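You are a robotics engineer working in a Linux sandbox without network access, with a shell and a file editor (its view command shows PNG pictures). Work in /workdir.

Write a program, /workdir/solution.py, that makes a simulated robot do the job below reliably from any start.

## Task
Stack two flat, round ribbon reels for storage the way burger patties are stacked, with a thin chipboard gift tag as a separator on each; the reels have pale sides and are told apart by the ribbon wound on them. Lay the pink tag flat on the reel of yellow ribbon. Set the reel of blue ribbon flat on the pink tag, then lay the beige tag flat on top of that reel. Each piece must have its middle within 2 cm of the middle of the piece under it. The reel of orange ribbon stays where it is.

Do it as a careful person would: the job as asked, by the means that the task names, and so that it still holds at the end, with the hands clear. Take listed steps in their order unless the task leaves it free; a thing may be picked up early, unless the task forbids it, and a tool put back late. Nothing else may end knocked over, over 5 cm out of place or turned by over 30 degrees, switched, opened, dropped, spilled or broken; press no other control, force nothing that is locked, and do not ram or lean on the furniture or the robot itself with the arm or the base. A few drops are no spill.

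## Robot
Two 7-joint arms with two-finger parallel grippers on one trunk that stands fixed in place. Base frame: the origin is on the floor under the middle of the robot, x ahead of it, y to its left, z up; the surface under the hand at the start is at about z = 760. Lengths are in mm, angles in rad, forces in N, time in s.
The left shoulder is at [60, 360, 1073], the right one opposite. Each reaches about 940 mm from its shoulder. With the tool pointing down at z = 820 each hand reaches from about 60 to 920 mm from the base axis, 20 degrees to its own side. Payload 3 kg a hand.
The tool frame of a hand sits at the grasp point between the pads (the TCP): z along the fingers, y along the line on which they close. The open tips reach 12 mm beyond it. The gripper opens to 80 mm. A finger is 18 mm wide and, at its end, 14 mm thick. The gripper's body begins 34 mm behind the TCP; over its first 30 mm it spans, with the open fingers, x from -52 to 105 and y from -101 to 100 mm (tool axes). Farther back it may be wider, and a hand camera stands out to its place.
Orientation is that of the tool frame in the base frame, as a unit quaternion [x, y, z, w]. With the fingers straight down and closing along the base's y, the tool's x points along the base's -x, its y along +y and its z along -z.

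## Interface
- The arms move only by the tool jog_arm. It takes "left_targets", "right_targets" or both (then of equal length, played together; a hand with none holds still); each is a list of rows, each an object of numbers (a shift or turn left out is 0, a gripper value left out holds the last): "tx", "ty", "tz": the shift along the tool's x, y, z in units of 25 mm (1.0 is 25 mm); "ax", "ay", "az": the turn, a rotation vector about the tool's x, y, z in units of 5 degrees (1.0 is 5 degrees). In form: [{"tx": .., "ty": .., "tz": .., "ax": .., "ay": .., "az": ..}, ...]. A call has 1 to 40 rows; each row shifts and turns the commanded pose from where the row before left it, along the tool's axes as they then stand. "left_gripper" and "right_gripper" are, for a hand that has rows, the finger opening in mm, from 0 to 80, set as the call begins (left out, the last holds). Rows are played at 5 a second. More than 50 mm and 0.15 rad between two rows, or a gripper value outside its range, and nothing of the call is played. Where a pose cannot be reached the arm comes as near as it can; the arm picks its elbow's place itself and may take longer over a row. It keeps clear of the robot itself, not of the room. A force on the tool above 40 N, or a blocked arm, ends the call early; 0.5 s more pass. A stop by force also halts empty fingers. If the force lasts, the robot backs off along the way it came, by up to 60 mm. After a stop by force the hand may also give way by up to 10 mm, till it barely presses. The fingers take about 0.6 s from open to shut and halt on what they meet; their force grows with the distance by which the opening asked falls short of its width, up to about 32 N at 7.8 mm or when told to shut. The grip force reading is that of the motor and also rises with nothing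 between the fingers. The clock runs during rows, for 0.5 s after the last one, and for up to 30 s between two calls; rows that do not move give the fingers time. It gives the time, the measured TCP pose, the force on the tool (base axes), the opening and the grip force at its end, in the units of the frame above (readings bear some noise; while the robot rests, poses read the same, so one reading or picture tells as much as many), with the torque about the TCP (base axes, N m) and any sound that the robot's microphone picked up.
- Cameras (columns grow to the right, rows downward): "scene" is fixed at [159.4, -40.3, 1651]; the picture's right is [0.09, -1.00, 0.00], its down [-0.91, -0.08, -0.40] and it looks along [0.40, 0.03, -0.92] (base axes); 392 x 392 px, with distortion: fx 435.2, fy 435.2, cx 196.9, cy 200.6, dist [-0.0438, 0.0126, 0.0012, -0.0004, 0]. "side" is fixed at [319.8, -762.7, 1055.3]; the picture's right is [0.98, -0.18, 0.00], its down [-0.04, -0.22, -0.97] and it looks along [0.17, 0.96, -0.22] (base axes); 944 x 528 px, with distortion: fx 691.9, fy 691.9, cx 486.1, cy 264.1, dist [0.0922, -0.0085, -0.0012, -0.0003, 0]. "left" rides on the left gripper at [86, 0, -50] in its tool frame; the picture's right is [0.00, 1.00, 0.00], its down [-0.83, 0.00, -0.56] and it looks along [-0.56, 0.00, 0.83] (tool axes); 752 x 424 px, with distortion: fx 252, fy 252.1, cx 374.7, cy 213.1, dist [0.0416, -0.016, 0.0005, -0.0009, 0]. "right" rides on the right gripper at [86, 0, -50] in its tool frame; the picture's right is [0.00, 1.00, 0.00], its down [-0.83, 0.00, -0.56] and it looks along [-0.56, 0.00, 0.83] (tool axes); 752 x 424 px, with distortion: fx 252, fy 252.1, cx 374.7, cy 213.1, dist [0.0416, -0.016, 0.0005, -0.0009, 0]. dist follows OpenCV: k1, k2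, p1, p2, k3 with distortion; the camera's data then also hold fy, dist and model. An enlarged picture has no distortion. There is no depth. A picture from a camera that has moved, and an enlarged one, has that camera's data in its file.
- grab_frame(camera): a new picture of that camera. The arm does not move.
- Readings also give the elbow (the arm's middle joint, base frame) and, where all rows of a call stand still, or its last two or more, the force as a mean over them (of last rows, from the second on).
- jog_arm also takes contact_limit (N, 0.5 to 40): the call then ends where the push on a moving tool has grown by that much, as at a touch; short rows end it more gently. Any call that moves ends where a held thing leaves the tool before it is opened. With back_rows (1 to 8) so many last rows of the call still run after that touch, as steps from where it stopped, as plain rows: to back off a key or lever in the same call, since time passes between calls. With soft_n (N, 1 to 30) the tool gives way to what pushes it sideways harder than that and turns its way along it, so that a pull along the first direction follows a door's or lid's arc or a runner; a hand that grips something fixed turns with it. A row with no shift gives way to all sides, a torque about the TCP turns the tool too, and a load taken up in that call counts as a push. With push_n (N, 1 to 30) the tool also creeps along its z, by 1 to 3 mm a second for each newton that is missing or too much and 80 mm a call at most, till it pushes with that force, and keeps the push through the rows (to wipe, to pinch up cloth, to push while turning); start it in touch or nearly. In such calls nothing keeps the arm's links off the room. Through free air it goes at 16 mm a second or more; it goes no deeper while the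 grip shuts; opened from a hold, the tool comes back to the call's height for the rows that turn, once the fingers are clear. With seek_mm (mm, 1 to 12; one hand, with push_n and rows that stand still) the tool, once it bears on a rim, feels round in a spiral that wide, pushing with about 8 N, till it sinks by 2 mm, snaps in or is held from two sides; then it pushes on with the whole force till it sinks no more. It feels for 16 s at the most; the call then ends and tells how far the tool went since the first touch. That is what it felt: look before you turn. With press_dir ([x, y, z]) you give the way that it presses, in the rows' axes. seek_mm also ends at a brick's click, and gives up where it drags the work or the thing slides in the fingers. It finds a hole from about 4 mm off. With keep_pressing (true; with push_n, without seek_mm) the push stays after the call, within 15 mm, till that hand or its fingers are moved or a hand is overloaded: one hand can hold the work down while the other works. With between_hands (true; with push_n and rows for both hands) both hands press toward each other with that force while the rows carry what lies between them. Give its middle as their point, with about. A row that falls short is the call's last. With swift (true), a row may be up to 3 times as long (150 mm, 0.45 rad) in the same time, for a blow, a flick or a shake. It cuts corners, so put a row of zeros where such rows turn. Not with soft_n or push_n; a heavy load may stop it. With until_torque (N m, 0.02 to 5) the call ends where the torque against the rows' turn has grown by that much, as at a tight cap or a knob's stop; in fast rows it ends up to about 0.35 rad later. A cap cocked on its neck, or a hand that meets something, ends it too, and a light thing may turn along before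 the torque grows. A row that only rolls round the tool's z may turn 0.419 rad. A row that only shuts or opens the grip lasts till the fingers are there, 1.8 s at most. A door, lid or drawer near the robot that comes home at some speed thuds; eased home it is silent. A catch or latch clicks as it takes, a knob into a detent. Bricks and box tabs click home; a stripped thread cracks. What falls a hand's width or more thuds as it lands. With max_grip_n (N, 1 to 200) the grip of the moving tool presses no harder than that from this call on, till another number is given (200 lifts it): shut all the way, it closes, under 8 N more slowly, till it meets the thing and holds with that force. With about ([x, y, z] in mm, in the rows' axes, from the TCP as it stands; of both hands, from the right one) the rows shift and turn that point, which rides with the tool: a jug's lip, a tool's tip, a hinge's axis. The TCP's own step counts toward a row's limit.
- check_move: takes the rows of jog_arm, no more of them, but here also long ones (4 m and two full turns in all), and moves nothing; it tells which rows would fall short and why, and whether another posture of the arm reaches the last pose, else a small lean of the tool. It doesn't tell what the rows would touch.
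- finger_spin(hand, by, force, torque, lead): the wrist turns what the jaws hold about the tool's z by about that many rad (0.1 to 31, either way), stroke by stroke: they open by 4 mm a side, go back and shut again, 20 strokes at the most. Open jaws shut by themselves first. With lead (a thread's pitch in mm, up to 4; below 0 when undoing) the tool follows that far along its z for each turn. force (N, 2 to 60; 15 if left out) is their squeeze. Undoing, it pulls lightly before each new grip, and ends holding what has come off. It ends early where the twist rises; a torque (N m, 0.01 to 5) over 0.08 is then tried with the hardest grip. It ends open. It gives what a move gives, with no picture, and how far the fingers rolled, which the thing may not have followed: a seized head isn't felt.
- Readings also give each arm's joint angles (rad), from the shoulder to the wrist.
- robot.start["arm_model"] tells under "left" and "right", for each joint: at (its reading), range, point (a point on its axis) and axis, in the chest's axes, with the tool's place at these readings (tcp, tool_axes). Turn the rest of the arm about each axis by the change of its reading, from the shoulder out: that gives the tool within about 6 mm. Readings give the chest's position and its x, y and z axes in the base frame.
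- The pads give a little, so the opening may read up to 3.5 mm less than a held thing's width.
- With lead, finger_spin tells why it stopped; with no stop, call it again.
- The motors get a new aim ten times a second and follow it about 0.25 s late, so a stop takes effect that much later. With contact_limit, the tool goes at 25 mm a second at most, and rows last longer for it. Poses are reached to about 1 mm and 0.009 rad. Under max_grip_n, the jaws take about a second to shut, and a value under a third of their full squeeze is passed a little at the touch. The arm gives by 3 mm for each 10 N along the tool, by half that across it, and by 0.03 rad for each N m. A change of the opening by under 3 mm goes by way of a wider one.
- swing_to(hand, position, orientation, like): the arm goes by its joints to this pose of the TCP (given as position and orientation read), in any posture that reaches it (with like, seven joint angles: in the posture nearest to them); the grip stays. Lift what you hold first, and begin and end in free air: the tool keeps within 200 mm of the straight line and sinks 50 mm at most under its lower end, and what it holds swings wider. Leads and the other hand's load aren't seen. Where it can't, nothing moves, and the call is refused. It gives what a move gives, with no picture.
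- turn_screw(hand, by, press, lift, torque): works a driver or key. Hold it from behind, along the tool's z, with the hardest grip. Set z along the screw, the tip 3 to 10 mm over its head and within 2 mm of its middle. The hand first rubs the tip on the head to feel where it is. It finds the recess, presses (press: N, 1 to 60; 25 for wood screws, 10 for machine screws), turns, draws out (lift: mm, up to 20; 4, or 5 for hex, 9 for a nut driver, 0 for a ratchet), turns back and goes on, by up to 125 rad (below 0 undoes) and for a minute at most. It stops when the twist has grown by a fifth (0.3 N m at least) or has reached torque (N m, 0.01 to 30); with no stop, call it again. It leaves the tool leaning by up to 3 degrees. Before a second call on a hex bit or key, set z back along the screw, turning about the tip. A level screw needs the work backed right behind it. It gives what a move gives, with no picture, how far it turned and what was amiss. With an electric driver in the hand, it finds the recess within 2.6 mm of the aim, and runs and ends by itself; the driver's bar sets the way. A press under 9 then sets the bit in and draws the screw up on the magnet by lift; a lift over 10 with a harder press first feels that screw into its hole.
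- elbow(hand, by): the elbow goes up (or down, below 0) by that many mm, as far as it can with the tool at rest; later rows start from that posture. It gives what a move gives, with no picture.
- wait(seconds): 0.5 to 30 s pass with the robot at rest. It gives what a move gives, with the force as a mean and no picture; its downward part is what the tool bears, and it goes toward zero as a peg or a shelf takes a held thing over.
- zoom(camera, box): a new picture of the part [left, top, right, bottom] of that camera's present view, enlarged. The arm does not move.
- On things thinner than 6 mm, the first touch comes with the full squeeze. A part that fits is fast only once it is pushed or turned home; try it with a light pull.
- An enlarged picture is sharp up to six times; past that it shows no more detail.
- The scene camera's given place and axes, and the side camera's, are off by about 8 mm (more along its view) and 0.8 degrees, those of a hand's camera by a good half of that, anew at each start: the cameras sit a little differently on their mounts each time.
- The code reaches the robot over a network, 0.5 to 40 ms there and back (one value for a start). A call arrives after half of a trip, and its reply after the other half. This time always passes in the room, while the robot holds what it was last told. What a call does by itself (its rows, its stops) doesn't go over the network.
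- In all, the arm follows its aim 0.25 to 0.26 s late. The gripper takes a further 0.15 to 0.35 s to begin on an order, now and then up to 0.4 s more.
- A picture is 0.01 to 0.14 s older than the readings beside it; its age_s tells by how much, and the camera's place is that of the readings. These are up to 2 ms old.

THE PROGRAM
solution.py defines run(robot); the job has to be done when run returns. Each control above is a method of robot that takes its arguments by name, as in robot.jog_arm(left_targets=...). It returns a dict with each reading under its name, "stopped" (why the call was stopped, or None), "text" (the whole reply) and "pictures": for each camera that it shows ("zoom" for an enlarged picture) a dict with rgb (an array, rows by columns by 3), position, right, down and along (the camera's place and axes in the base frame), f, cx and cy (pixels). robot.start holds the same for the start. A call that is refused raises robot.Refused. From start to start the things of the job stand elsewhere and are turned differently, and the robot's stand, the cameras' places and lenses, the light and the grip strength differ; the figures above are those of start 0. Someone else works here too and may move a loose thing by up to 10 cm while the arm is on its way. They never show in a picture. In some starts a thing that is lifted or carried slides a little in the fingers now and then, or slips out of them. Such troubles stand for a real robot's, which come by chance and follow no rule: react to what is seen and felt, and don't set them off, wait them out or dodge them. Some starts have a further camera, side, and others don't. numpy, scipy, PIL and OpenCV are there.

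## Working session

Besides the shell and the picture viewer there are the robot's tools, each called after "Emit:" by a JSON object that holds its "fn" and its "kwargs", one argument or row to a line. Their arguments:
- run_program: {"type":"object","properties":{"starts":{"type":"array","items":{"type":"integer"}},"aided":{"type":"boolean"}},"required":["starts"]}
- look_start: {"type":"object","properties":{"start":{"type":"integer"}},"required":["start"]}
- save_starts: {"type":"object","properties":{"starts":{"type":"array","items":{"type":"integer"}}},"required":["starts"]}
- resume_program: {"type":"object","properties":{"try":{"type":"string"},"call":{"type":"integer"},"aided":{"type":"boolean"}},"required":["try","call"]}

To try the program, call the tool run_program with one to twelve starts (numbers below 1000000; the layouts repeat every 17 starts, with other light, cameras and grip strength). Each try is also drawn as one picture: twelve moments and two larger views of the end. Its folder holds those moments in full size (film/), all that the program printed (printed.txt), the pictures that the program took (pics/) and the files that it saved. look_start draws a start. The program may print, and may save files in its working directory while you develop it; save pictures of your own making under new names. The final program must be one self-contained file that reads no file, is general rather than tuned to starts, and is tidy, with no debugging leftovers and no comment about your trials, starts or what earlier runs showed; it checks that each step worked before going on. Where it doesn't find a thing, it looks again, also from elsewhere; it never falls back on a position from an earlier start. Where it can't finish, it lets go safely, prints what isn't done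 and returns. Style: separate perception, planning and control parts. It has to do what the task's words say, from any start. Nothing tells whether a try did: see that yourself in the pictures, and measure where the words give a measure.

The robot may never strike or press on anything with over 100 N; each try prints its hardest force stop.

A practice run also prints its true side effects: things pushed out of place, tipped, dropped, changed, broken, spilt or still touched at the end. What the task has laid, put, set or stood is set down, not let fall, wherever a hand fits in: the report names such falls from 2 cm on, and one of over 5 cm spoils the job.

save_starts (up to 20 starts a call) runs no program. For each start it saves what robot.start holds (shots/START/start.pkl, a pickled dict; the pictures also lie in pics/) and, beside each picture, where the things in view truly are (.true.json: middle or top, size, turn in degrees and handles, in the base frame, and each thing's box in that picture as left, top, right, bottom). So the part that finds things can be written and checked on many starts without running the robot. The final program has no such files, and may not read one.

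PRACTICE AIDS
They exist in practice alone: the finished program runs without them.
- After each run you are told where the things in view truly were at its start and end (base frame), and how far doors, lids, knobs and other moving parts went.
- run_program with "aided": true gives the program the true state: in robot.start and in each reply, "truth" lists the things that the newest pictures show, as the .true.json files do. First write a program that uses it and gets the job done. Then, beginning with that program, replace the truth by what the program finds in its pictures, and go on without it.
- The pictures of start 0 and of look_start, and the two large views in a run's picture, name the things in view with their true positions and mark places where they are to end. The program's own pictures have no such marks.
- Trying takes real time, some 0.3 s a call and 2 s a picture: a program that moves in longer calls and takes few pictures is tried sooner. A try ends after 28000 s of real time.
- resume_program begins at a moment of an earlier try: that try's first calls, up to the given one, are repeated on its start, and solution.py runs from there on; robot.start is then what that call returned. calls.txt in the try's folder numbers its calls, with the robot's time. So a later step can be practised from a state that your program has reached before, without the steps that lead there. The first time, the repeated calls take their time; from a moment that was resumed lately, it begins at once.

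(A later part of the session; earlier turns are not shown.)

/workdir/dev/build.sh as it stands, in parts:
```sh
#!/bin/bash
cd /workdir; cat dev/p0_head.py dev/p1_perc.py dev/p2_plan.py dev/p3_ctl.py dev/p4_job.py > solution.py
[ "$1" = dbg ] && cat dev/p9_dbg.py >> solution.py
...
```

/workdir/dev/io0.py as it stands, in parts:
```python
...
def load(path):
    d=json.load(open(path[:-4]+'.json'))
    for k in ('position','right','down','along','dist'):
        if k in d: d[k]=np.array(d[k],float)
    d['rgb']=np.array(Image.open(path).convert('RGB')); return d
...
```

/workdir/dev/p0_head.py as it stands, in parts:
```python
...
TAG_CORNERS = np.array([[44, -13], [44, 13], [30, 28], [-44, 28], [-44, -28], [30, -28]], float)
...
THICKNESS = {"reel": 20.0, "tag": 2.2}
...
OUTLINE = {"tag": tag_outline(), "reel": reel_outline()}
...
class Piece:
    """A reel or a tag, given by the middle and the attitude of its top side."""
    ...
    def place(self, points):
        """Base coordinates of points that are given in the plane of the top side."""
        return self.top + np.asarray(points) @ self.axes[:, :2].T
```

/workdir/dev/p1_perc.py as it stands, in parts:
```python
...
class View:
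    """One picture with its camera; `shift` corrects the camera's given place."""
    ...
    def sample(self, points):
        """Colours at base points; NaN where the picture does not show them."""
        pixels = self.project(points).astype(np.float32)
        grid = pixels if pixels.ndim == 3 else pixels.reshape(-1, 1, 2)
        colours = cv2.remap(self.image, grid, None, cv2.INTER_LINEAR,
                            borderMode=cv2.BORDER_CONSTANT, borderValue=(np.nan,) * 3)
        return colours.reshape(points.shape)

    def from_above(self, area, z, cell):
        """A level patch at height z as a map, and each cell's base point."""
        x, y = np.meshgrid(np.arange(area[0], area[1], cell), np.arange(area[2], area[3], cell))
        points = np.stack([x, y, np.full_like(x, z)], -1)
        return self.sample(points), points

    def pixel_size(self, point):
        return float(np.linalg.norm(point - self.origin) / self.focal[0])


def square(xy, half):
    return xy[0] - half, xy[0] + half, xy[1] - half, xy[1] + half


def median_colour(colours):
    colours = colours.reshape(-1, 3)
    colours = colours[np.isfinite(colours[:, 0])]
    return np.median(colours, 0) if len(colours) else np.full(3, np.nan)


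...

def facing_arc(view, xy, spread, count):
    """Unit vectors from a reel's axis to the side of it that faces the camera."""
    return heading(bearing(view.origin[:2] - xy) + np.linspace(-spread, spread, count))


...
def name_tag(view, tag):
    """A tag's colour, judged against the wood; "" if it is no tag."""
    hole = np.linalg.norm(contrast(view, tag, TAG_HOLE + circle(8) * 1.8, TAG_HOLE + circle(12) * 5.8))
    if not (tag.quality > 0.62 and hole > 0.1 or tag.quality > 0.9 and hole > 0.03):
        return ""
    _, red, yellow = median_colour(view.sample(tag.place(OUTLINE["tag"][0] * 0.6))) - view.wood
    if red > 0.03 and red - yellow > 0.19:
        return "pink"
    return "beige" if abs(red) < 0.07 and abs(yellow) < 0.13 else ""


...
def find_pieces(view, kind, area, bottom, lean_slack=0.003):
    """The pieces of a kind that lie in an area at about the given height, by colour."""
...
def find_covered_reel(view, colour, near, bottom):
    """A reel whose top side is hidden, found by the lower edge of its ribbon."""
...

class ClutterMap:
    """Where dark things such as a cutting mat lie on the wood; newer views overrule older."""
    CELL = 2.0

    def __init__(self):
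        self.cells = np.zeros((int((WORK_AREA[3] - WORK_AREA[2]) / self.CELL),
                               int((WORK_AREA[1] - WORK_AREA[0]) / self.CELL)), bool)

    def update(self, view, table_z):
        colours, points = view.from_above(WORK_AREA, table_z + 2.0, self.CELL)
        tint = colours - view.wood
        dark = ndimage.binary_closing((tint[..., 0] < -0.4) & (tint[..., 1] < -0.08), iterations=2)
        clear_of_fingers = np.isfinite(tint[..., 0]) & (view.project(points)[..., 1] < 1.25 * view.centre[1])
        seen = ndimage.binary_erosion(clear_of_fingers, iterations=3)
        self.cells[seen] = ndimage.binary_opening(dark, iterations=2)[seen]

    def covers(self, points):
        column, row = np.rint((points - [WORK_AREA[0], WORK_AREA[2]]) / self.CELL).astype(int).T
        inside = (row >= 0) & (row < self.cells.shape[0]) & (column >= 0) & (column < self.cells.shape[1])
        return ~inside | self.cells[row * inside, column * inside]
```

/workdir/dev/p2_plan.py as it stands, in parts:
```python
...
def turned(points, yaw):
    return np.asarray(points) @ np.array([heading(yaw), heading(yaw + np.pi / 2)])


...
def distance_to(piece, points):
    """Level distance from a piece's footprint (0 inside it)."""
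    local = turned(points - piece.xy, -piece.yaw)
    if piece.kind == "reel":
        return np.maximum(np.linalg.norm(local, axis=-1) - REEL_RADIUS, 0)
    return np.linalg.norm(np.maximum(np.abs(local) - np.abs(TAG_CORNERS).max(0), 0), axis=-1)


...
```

```bash
cd /workdir; cat dev/io0.py dev/t1.py dev/mont.py; ls runs/006_start13/pics | head -60; grep -n "grab" runs/006_start13/calls.txt | head -30; sed -n 60,100p runs/006_start13/printed.txt | cut -c1-200
```

```text
import json, numpy as np, cv2
from PIL import Image
def load(path):
    d=json.load(open(path[:-4]+'.json'))
    for k in ('position','right','down','along','dist'):
        if k in d: d[k]=np.array(d[k],float)
    d['rgb']=np.array(Image.open(path).convert('RGB')); return d
def project(d,P):
    q=(P-d['position'])@np.array([d['right'],d['down'],d['along']]).T
    x,y=q[...,0]/q[...,2],q[...,1]/q[...,2]; k1,k2,p1,p2,k3=d.get('dist',np.zeros(5)); r=x*x+y*y
    s=1+k1*r+k2*r*r
    return np.stack([d['f']*(x*s+2*p1*x*y+p2*(r+2*x*x))+d['cx'],d.get('fy',d['f'])*(y*s+p1*(r+2*y*y)+2*p2*x*y)+d['cy']],-1)
def ortho(d,c,z,half,res):
    a=np.arange(-half,half,res); X,Y=np.meshgrid(c[0]+a,c[1]+a)
    uv=project(d,np.stack([X,Y,X*0+z],-1)).astype(np.float32)
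    return cv2.remap(d['rgb'],uv[...,0],uv[...,1],cv2.INTER_CUBIC)
import sys,json,glob,time; sys.path.insert(0,'dev')
from io0 import load
from PIL import Image
exec(open('dev/p0_head.py').read()+open('dev/p1_perc.py').read())
np.set_printoptions(precision=2,suppress=True,linewidth=200)
Q={'reel':[],'tag':[]}; maps=[]; feat=[]
for s in map(int,sys.argv[1:]):
    th={}
    for f in glob.glob(f'shots/{s%17}/pics/*.true.json')+glob.glob(f'shots/{s}/pics/*.true.json'):
        for t in json.load(open(f))['things']:
            if 'reel' in t['name'] or 'tag' in t['name']: th[tuple(t['centre'])]=t['name'].split()[-1]
    names={}; cm=ClutterMap()
    for cam in ('left','right'):
        v=View(load(f'shots/{s}/pics/000_{cam}.png')); cm.update(v,760)
        for kind in ('reel','tag'):
            hit=set()
            for c,p in find_pieces(v,kind,WORK_AREA,760).items():
                d,k=min((np.linalg.norm(p.xy-k[:2]),k) for k in th if th[k]==kind)
                if d>20: print('FALSE',s,cam,p); continue
                hit.add(k); Q[kind].append(p.quality)
                if names.setdefault(c,k)!=k: print('CONFLICT',s,c)
                if kind=='tag': feat.append((c,*(median_colour(v.sample(p.place(OUTLINE["tag"][0] * 0.6))) - table_colour(v))))
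                else: feat.append((c,*contrast(v,p,circle(24) * 10.5,circle(24) * 17)))
            for k in th:
                if th[k]==kind and k not in hit:
                    uv=v.project(np.array(k,float))
                    if 60<uv[0]<690 and 40<uv[1]<270: print('MISS',s,cam,kind,k,uv)
    if len(set(names.values()))!=len(names): print('DUP',s,names)
    maps.append(cm.cells[::2,::2]*200+30)
for k in Q: print(k,len(Q[k]),np.sort(Q[k])[:15])
for c in KIND:
    a=np.array([f[1:] for f in feat if f[0]==c]); print(c,len(a),a.min(0),a.mean(0),a.max(0),'r/y',np.percentile(a[:,1]/a[:,2],[0,100]),'r-y',np.percentile(a[:,1]-a[:,2],[0,100]))
n=13; maps+=[maps[0]*0]*(-len(maps)%n)
Image.fromarray(np.vstack([np.hstack(maps[i:i+n]) for i in range(0,len(maps),n)]).astype(np.uint8)).save('m1.png')
import sys
from PIL import Image, ImageDraw
def mont(files,out,cols=2,size=(752,424)):
    rows=(len(files)+cols-1)//cols
    W=Image.new('RGB',(size[0]*cols,size[1]*rows))
    for i,f in enumerate(files):
        im=Image.open(f).convert('RGB'); im.thumbnail(size); ImageDraw.Draw(im).text((3,3),'/'.join(f.split('/')[-3:]),fill=(255,255,0))
        W.paste(im,((i%cols)*size[0],(i//cols)*size[1]))
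    W.save(out)
if __name__=='__main__':
    out=sys.argv[1]; cols=int(sys.argv[2]); w=int(sys.argv[3])
    mont(sys.argv[4:],out,cols,(w,w*424//752))
000_left.json
000_left.png
000_right.json
000_right.png
000_scene.json
000_scene.png
000_side.json
000_side.png
002_left.json
002_left.png
004_right.json
004_right.png
008_right.json
008_right.png
011_right.json
011_right.png
013_right.json
013_right.png
016_right.json
016_right.png
018_right.json
018_right.png
026_right.json
026_right.png
036_right.json
036_right.png
038_right.json
038_right.png
041_right.json
041_right.png
043_right.json
043_right.png
046_right.json
046_right.png
049_right.json
049_right.png
055_right.json
055_right.png
063_right.json
063_right.png
071_right.json
071_right.png
074_right.json
074_right.png
076_right.json
076_right.png
079_right.json
079_right.png
082_right.json
082_right.png
084_right.json
084_right.png
086_left.json
086_left.png
090_right.json
090_right.png
092_right.json
092_right.png
103_right.json
103_right.png
2:2 2.0 s grab_frame
4:4 3.6 s grab_frame
7:7 16.5 s grab_frame
9:9 20.7 s grab_frame
11:11 24.9 s grab_frame
13:13 31.7 s grab_frame
15:15 33.6 s grab_frame
21:21 43.5 s grab_frame
29:29 54.6 s grab_frame
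31:31 57.3 s grab_frame
33:33 62.9 s grab_frame
35:35 67.1 s grab_frame
37:37 70.9 s grab_frame
39:39 77.4 s grab_frame
44:44 82.5 s grab_frame
50:50 93.2 s grab_frame
57:57 104.9 s grab_frame
59:59 106.7 s grab_frame
61:61 112.0 s grab_frame
63:63 116.2 s grab_frame
65:65 123.6 s grab_frame
67:67 125.5 s grab_frame
69:69 128.4 s grab_frame
72:72 142.6 s grab_frame
74:74 144.8 s grab_frame
83:83 160.7 s grab_frame
85:85 163.5 s grab_frame
88:88 185.7 s grab_frame
90:90 211.0 s grab_frame
93:93 243.8 s grab_frame
      t93.2 r n14 [ 599.9 -279.2  802.5] y-49 w75.4 f20.3   TRUE [(600, -279, 810, -136, 1)]
   held {<blue [ 600.3 -278.2  821.5] y0 t1.1 q0.85>}
   target 779.8 {<pink [ 630.7 -187.7  784.3] y309 t0.1 q0.83>}
   target 759.8 {}
   target 802.0 {}
>> set_down (right,[ 630.4 -188.7],782.00,2.30)
      t97.2 r n6 [ 629.4 -187.3  803.6] y-49 w75.4 f19.5   TRUE [(629, -187, 811, -136, 0)]
      t100.1 r n13 [ 630.6 -188.5  784.1] y-49 w75.4 f20.0 c touch TRUE [(630, -188, 792, -136, 0), (630, -189, 780, -50, 0)]
      t101.0 r n1 [ 630.2 -188.7  784. ] y-49 w80.1 f0.0 m  TRUE [(630, -189, 781, -50, 0)]
      t102.7 r n6 [ 629.4 -189.3  807.3] y-49 w80.1 f0.0   
>> check_layer (right,blue,pink)
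      t103.8 r n3 [ 629.7 -188.3  822.4] y-49 w80.1 f0.0   
      t104.9 r n3 [ 630.2 -187.7  865.2] y-49 w80.1 f0.0   
   inspect (right,blue,-0.85) -> <blue [ 631.4 -187.   802.3] y-0 t0.2 q1.00>
      t106.7 r n4 [ 577.  -129.1  865.4] y-49 w80.1 f0.0   
   note_beneath (<blue [ 631.4 -187.   802.3] y-0 t0.2 q1.00>) -> (yellow)
      (<yellow [ 630.4 -190.   779.8] y0 t0.0 q0.43>)
      t112.0 r n24 [ 595.9 -255.1  865.6] y62 w80.1 f0.1   
   note_beneath (<blue [ 631.4 -187.   802.3] y-0 t0.2 q1.00>) -> (yellow)
      (<yellow [ 630.4 -189.   779.8] y0 t0.0 q0.95>)
      t116.2 r n18 [ 694.5 -235.7  864.1] y142 w80.1 f0.1   
   note_beneath (<blue [ 631.4 -187.   802.3] y-0 t0.2 q1.00>) -> (yellow)
      (<yellow [ 631.4 -189.   779.8] y0 t0.0 q0.85>)
      t123.6 r n34 [ 555.8 -163.9  863.4] y-18 w80.1 f0.1   
   note_beneath (<blue [ 631.4 -187.   802.3] y-0 t0.2 q1.00>) -> (yellow)
      (<yellow [ 630.4 -189.   779.8] y0 t0.0 q0.58>)
Setback: could not see what the blue reel lies on.
      t125.5 r n7 [ 467.8 -249.4  989.7] y-0 w80.1 f0.1   
      t128.3 l n11 [469.8 249.1 989.5] y-0 w80.1 f0.0   
   note_beneath (<blue [ 629.6 -187.5  803. ] y-0 t0.1 q0.96>) -> (yellow)
      (<yellow [ 630.6 -189.5  779.8] y0 t0.0 q0.79>)
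   note_beneath (<blue [ 629.6 -187.5  803. ] y-0 t0.1 q0.96>) -> (yellow)
      (<yellow [ 630.6 -189.5  779.8] y0 t0.0 q0.79>)
   note_beneath (<blue [ 629.  -187.7  803.6] y-0 t0.1 q0.96>) -> (yellow,pink)
      (<yellow [ 630.  -188.7  779.8] y0 t0.0 q0.77>,<pink [ 630.1 -186.8  784.3] y309 t0.1 q0.83>)
   survey () -> True
      {<yellow [ 630.  -188.7  779.8] y0 t0.0 q0.77>,<blue [ 629.  -187.7  803.6] y-0 t0.1 q0.96>,<orange [ 663.5 -419.3  778.8] y-0 t0.0 q1.00>,<pink [ 630.1 -186.8  784.3] y309 t0.1 q0.83>,<beige [6
>> carry_onto (right,beige,blue)
      t138.1 l n11 [430.  540.6 988.2] y-0 w80.1 f0.1   
      t142.6 r n20 [613.8 169.9 821.6] y90 w65.9 f0.0   
   inspect (right,beige,1.58) -> <beige [616.6 166.3 762.9] y270 t0.5 q1.00>
```

```bash
cd /workdir; cd runs/006_start13/pics; python3 ../../../dev/mont.py ../../../m1.png 2 752 071_right.png 074_right.png 076_right.png 079_right.png 082_right.png 084_right.png; cat 074_right.json
```

```text
{"position": [521.2, -63.9, 928.2], "right": [0.7539, 0.657, 0.0025], "down": [0.5438, -0.6262, 0.5587], "along": [0.3687, -0.4198, -0.8293], "f": 252.0, "cx": 374.7, "cy": 213.1, "fy": 252.1, "dist": [0.0416, -0.016, 0.0005, -0.0009, 0], "model": "radial", "age_s": 0.117}
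```

View /workdir/m1.png

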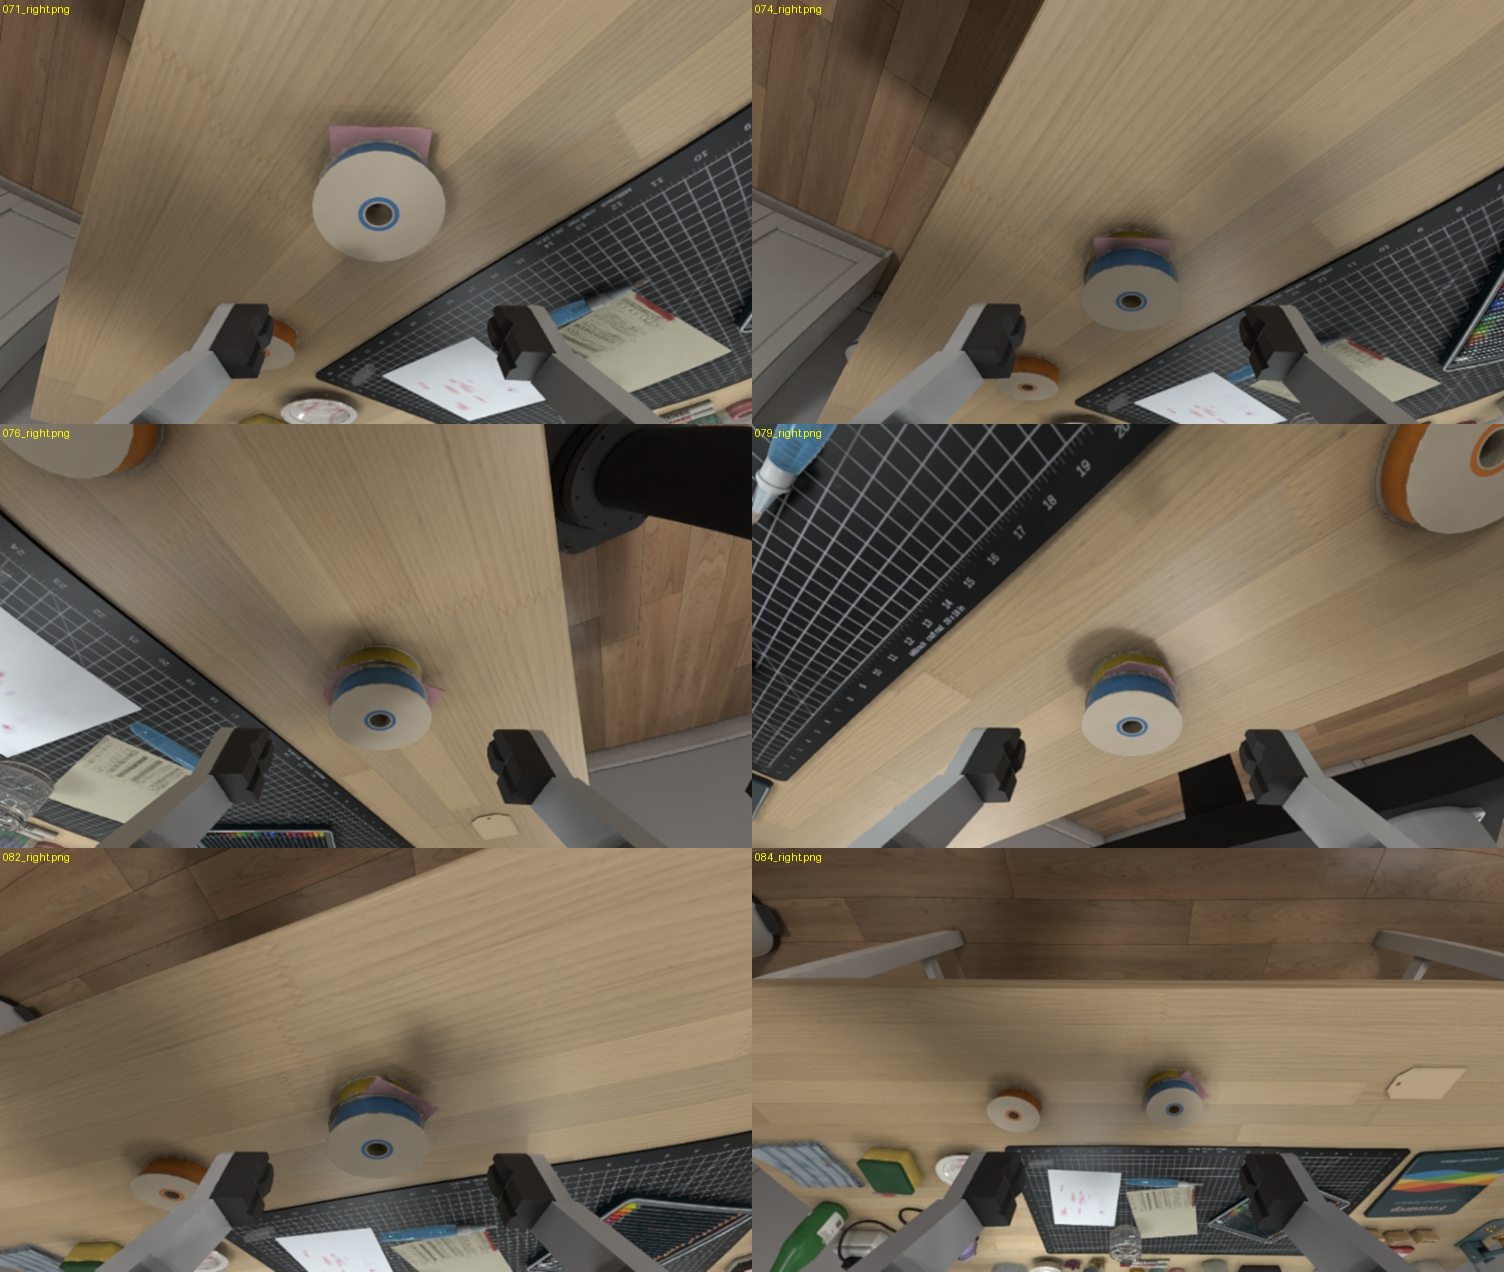

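```bash
cd /workdir; cp -r dev dev_v1; python3 - <<'E'
import re
p='dev/p1_perc.py'; s=open(p).read()
s=s.replace('''def facing_arc(view''','''def card_colour(tint):
    """A tag's name for colours taken relative to the wood ("" for none)."""
    red, yellow = tint[..., 1], tint[..., 2]
    return np.select([(red > 0.03) & (red - yellow > 0.19), (np.abs(red) < 0.07) & (np.abs(yellow) < 0.13)],
                     ["pink", "beige"], "")


def facing_arc(view''')
s=s.replace('''    _, red, yellow = median_colour(view.sample(tag.place(OUTLINE["tag"][0] * 0.6))) - view.wood
    if red > 0.03 and red - yellow > 0.19:
        return "pink"
    return "beige" if abs(red) < 0.07 and abs(yellow) < 0.13 else ""
''','''    return str(card_colour(median_colour(view.sample(tag.place(OUTLINE["tag"][0] * 0.6))) - view.wood))
''')
s=s.replace('''class ClutterMap:''','''def find_covered_tag(view, colour, covers, bottom):
    """A tag that lies under other pieces, found by the parts of it that stick out."""
    cell, reach = 1.0, 54
    colours, points = view.from_above(square(covers[0].xy, 30 + reach), bottom + THICKNESS["tag"], cell)
    evidence = np.where(card_colour(colours - view.wood) == colour, 1, -1) * np.isfinite(colours[..., 0])
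    for cover in covers:
        for z in np.linspace(cover.bottom, cover.top[2], 3):
            on_ray = points + (view.origin - points) * (z - points[..., 2:]) / (view.origin[2] - points[..., 2:])
            evidence[distance_to(cover, on_ray[..., :2]) < 1] = 0
    yaws, scores = np.radians(np.arange(0, 360, 5)), []
    for yaw in yaws:
        shape = np.zeros((2 * reach + 1,) * 2, np.float32)
        cv2.fillConvexPoly(shape, np.rint(turned(TAG_CORNERS, yaw) / cell).astype(np.int32) + reach, 1.0)
        scores.append(cv2.filter2D(evidence.astype(np.float32), -1, shape)[reach:-reach, reach:-reach])
    turn, *best = np.unravel_index(np.argmax(scores), np.shape(scores))
    explained, shown = np.max(scores), (evidence > 0).sum()
    if explained * cell ** 2 < 100 or explained < 0.5 * shown:
        return None
    return Piece("tag", points[reach:-reach, reach:-reach][tuple(best)], yaws[turn],
                 colour=colour, quality=float(explained / shown))


class ClutterMap:''')
open(p,'w').write(s)
E
cat > dev/t3.py <<'E'
import sys,json,glob,time,re; sys.path.insert(0,'dev')
from io0 import load
src=open('dev/p0_head.py').read()+open('dev/p1_perc.py').read()+open('dev/p2_plan.py').read()
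src=src.replace("    if explained * cell ** 2 < 100","    print('[%d/%d]'%(explained,shown),end=' ')\n    if explained * cell ** 2 < 100")
exec(src)
np.set_printoptions(precision=1,suppress=True,linewidth=200)
for d in sys.argv[1:]:
    L=open(d+'/printed.txt').read()
    err={'left':np.zeros(3),'right':np.zeros(3)}
    for m in re.finditer(r'calibrate \((\w+),.*\n\s+camera_error \[(.*)\]',L): err[m[1]]=np.array(m[2].split(),float)
    tr=[eval(x) for x in re.findall(r'\(\d+, -?\d+, 78[01], -?\d+, \d+\)',L)]
    print('==',d,'true pink',tr[-1] if tr else None)
    for f in sorted(glob.glob(d+'/pics/*_[lr]*.png'))[:45]:
        pic=load(f); side='left' if 'left' in f else 'right'
        A=np.array([pic['right'],pic['down'],pic['along']]); C=np.array([[0,1,0],[-.83,0,-.56],[-.56,0,.83]])
        R=A.T@C
        v=View(pic,R@err[side])
        if not tr: break
        area=square(tr[-1][:2],70)
        covers=[]
        be=find_pieces(v,'tag',area,802.2).get('beige')
        if be and abs(be.top[2]-804)<8:
            b=find_covered_reel(v,'blue',be.xy,782.2); covers=[b,be] if b else []
        else:
            b=find_pieces(v,'reel',area,782.2).get('blue'); covers=[b] if b and abs(b.top[2]-802)<8 else []
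        if not covers: continue
        t=time.time(); print(f[-13:-4],len(covers),'px%.2f'%v.pixel_size(covers[0].top),end=' ')
        p=find_covered_tag(v,'pink',covers,780); y=find_covered_reel(v,'yellow',covers[0].xy,760)
        print('pink',p and (p.xy-tr[-1][:2],round((np.degrees(p.yaw)-tr[-1][3]+180)%360-180),round(p.quality,2)),'blue',covers[0].xy-tr[-1][:2],'yellow',y and (y.xy-tr[-1][:2],round(y.quality,2)),'%.2fs'%(time.time()-t))
E
python3 dev/t3.py runs/005_* runs/006_start{13,14,2,4} 2>&1 | sed 's/array//g'
```

```text
== runs/005_start1 true pink (563, 22, 780, 0, 0)
070_right 1 px0.64 [500/527] pink (([-0.5,  0.5]), 0, 0.95) blue [-0.5  0.5] yellow None 0.41s
073_right 2 px0.63 [0/0] pink None blue [ 1.2 -0.7] yellow None 0.49s
076_right 1 px0.64 [525/553] pink (([-1.7,  0.3]), 0, 0.95) blue [-0.7  0.3] yellow None 0.29s
/078_left 1 px1.52 [494/539] pink (([-1.3,  1.1]), 0, 0.92) blue [-1.3  1.1] yellow (([-2.3,  1.1]), 0.67) 0.31s
081_right 1 px1.65 [504/560] pink (([-3.1,  1.3]), 0, 0.9) blue [-3.1  0.3] yellow (([-3.1,  1.3]), 0.74) 0.33s
/096_left 1 px1.53 [487/540] pink (([-1.9,  1.2]), 0, 0.9) blue [-0.9  0.2] yellow (([-2.9,  1.2]), 0.64) 0.40s
099_right 1 px1.65 [503/562] pink (([-3. ,  1.1]), 0, 0.9) blue [-3.   0.1] yellow (([-2. ,  1.1]), 0.76) 0.42s
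/114_left 1 px1.54 [507/553] pink (([-2. ,  1.7]), 0, 0.92) blue [-1.   0.7] yellow (([-3. ,  0.7]), 0.64) 0.40s
117_right 1 px1.65 [498/555] pink (([-3. ,  1.3]), 0, 0.9) blue [-3.   0.3] yellow (([-3. ,  1.3]), 0.74) 0.43s
/128_left 1 px0.47 [432/463] pink (([-0.3,  1.4]), 0, 0.93) blue [-0.3  0.4] yellow (([-1.3,  0.4]), 0.79) 0.41s
/134_left 2 px1.52 [450/493] pink (([-1.9,  1.3]), 0, 0.91) blue [-1.9  2.3] yellow (([-1.9,  1.3]), 0.66) 0.45s
137_right 2 px1.65 [506/559] pink (([-3.3,  0.9]), 0, 0.91) blue [-2.3 -1.1] yellow (([-3.3,  0.9]), 0.74) 0.41s
/140_left 2 px0.61 [494/514] pink (([-0.6,  0.1]), 0, 0.96) blue [-0.6  0.1] yellow None 0.44s
/148_left 1 px0.47 [453/476] pink (([-0. ,  1.1]), 0, 0.95) blue [-0.   0.1] yellow (([-1. ,  0.1]), 0.69) 0.31s
/159_left 2 px0.63 [53/89] pink None blue [1.  0.9] yellow None 0.40s
== runs/005_start16 true pink (508, -89, 780, -30, 0)
069_right 1 px0.63 [504/514] pink (([-0.4,  1.3]), 0, 0.98) blue [-0.4  1.3] yellow None 0.44s
072_right 1 px0.63 [305/335] pink (([0.1, 0.9]), 0, 0.91) blue [0.1 0.9] yellow None 0.45s
075_right 1 px0.63 [480/500] pink (([-0.4,  1.3]), 0, 0.96) blue [-0.4  1.3] yellow None 0.31s
/077_left 1 px1.74 [496/542] pink (([0.7, 5.6]), 0, 0.92) blue [1.7 1.6] yellow (([-0.3,  5.6]), 0.92) 0.41s
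080_right 1 px1.31 [492/545] pink (([-1.5,  2.1]), 0, 0.9) blue [-1.5  2.1] yellow (([-2.5,  4.1]), 0.88) 0.41s
/104_left 2 px0.46 [317/340] pink (([-0.1,  1.1]), 0, 0.93) blue [-0.1  1.1] yellow (([-2.1,  2.1]), 0.53) 0.44s
/117_left 2 px0.62 [115/150] pink (([0.5, 1.4]), 0, 0.77) blue [1.5 1.4] yellow (([-0.5,  1.4]), 0.43) 0.45s
== runs/006_start13 true pink (630, -189, 781, -50, 0)
071_right 1 px0.58 [495/525] pink (([1.4, 2. ]), 0, 0.94) blue [1.4 2. ] yellow None 0.42s
074_right 1 px0.80 [489/525] pink (([1.2, 1.7]), 0, 0.93) blue [1.2 1.7] yellow (([ 0.2, -0.3]), 0.43) 0.47s
076_right 1 px0.79 [443/476] pink (([0.6, 0.2]), 0, 0.93) blue [0.6 1.2] yellow (([0.6, 0.2]), 0.93) 0.48s
079_right 1 px0.80 [311/342] pink (([1.7, 1. ]), 0, 0.91) blue [0.7 2. ] yellow (([ 0.7, -1. ]), 0.85) 0.40s
082_right 1 px0.79 [498/529] pink (([0.8, 1.6]), 0, 0.94) blue [0.8 1.6] yellow (([0.8, 0.6]), 0.58) 0.61s
084_right 1 px1.39 [472/536] pink (([1. , 1.3]), 0, 0.88) blue [-1.   1.3] yellow (([0. , 0.3]), 0.78) 0.40s
/086_left 1 px2.21 [422/488] pink (([-10.6,  17.3]), 0, 0.86) blue [-4.6  7.3] yellow (([-9.6, 14.3]), 0.9) 0.41s
103_right 1 px1.39 [489/553] pink (([0.9, 1.8]), 0, 0.88) blue [-0.1  1.8] yellow (([-0.1,  0.8]), 0.8) 0.43s
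/105_left 1 px2.21 [403/477] pink (([-10. ,  18.6]), 0, 0.84) blue [-5.   8.6] yellow (([-10. ,  14.6]), 0.91) 0.46s
109_right 1 px0.52 [339/369] pink (([0.5, 1. ]), 0, 0.92) blue [0.5 2. ] yellow (([-0.5, -0. ]), 0.47) 0.43s
112_right 1 px0.51 [291/319] pink (([1.1, 0.5]), 0, 0.91) blue [1.1 1.5] yellow (([ 1.1, -0.5]), 0.34) 0.43s
116_right 1 px0.52 [496/526] pink (([1.1, 1.7]), 0, 0.94) blue [1.1 1.7] yellow None 0.40s
119_right 1 px0.90 [492/514] pink (([0.4, 1.8]), 0, 0.96) blue [0.4 1.8] yellow None 0.40s
/122_left 1 px1.49 [437/492] pink (([-6. , 13.3]), 0, 0.89) blue [-4.   7.3] yellow (([-6. , 10.3]), 0.92) 0.41s
127_right 1 px1.20 [493/536] pink (([1.8, 2.6]), 0, 0.92) blue [0.8 1.6] yellow (([1.8, 2.6]), 0.92) 0.37s
131_right 1 px1.36 [407/465] pink (([-0.5,  0.8]), 0, 0.88) blue [-2.5  1.8] yellow (([-1.5, -0.2]), 0.93) 0.37s
/134_left 1 px1.72 [438/510] pink (([-12.1,  14. ]), 0, 0.86) blue [-3.1  5. ] yellow (([-11.1,  11. ]), 0.9) 0.43s
144_right 1 px1.15 [394/443] pink (([ 0.6, -0.7]), 0, 0.89) blue [0.6 0.3] yellow (([ 0.6, -1.7]), 0.5) 0.41s
/147_left 1 px2.21 [425/499] pink (([-10.6,  18.1]), 0, 0.85) blue [-4.6  8.1] yellow (([-9.6, 14.1]), 0.89) 0.42s
149_right 1 px1.39 [487/557] pink (([1. , 1.6]), 0, 0.87) blue [0.  1.6] yellow (([0. , 0.6]), 0.78) 0.40s
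153_right 1 px0.53 [351/379] pink (([0.6, 0.8]), 0, 0.93) blue [0.6 1.8] yellow (([-0.4, -0.2]), 0.55) 0.50s
== runs/006_start14 true pink (465, -156, 780, -10, 0)
142_right 1 px0.60 [486/510] pink (([-0.7, -0.4]), 0, 0.95) blue [-0.7 -0.4] yellow None 0.46s
144_right 1 px0.81 [455/505] pink (([-1. ,  0.2]), 0, 0.9) blue [-2.   0.2] yellow (([-1. ,  0.2]), 0.54) 0.40s
/157_left 1 px0.47 [387/393] pink (([-0.6,  0.5]), 0, 0.98) blue [-0.6  0.5] yellow (([-0.6,  0.5]), 0.68) 0.42s
/166_left 2 px0.83 [390/436] pink (([-1.3,  0.3]), 0, 0.89) blue [-2.3 -0.7] yellow (([-2.3, -0.7]), 0.53) 0.42s
== runs/006_start2 true pink (517, -121, 780, -40, 0)
114_right 1 px0.62 [397/443] pink (([ 0.3, -1.9]), 0, 0.9) blue [ 0.3 -0.9] yellow (([ 1.3, -1.9]), 0.54) 0.52s
116_right 1 px0.84 [474/531] pink (([ 1. , -1.9]), 0, 0.89) blue [-0.  -1.9] yellow (([ 1. , -1.9]), 0.87) 0.38s
/132_left 1 px1.86 [523/555] pink (([-1.4, -5.3]), 0, 0.94) blue [-3.4  0.7] yellow (([ 0.6, -6.3]), 0.9) 0.43s
134_right 1 px1.24 [479/541] pink (([ 1.1, -2.7]), 0, 0.89) blue [ 1.1 -1.7] yellow (([ 2.1, -2.7]), 0.87) 0.41s
/138_left 1 px1.08 [444/499] pink (([-2.2, -3. ]), 0, 0.89) blue [-1.2  3. ] yellow (([-1.2, -5. ]), 0.93) 0.43s
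/147_left 1 px0.47 [513/528] pink (([-1.1, -1.5]), 0, 0.97) blue [-1.1 -0.5] yellow (([ 0.9, -2.5]), 0.34) 0.44s
/157_left 2 px0.84 [449/495] pink (([-1.4, -1.3]), 0, 0.91) blue [-2.4 -2.3] yellow (([-1.4, -1.3]), 0.57) 0.44s
== runs/006_start4 true pink (701, 101, 780, -90, 0)
/067_left 1 px0.64 [469/495] pink (([-0.4, -1.3]), 0, 0.95) blue [-0.4 -2.3] yellow (([-3.4, -2.3]), 0.41) 0.42s
/069_left 1 px0.86 [558/581] pink (([-1.4, -1.3]), 0, 0.96) blue [-0.4 -2.3] yellow (([-3.4, -1.3]), 0.76) 0.99s
/072_left 1 px0.85 [482/535] pink (([-1.6, -1.6]), 0, 0.9) blue [-0.6 -2.6] yellow (([-2.6, -0.6]), 0.71) 0.52s
/074_left 1 px0.86 [506/536] pink (([-1.6, -2.2]), 0, 0.94) blue [ 0.4 -2.2] yellow (([-2.6, -2.2]), 0.97) 0.46s
/077_left 1 px0.86 [532/572] pink (([-0.3, -0.7]), 0, 0.93) blue [-1.3 -1.7] yellow (([-1.3, -0.7]), 0.7) 0.62s
082_right 1 px2.08 [381/431] pink (([-9.2, -3. ]), 0, 0.88) blue [-11.2  -6. ] yellow (([-9.2, -2. ]), 0.9) 0.59s
/096_left 1 px0.47 [572/574] pink (([-0.2, -2. ]), 0, 1.0) blue [-0.2 -2. ] yellow None 0.66s
```

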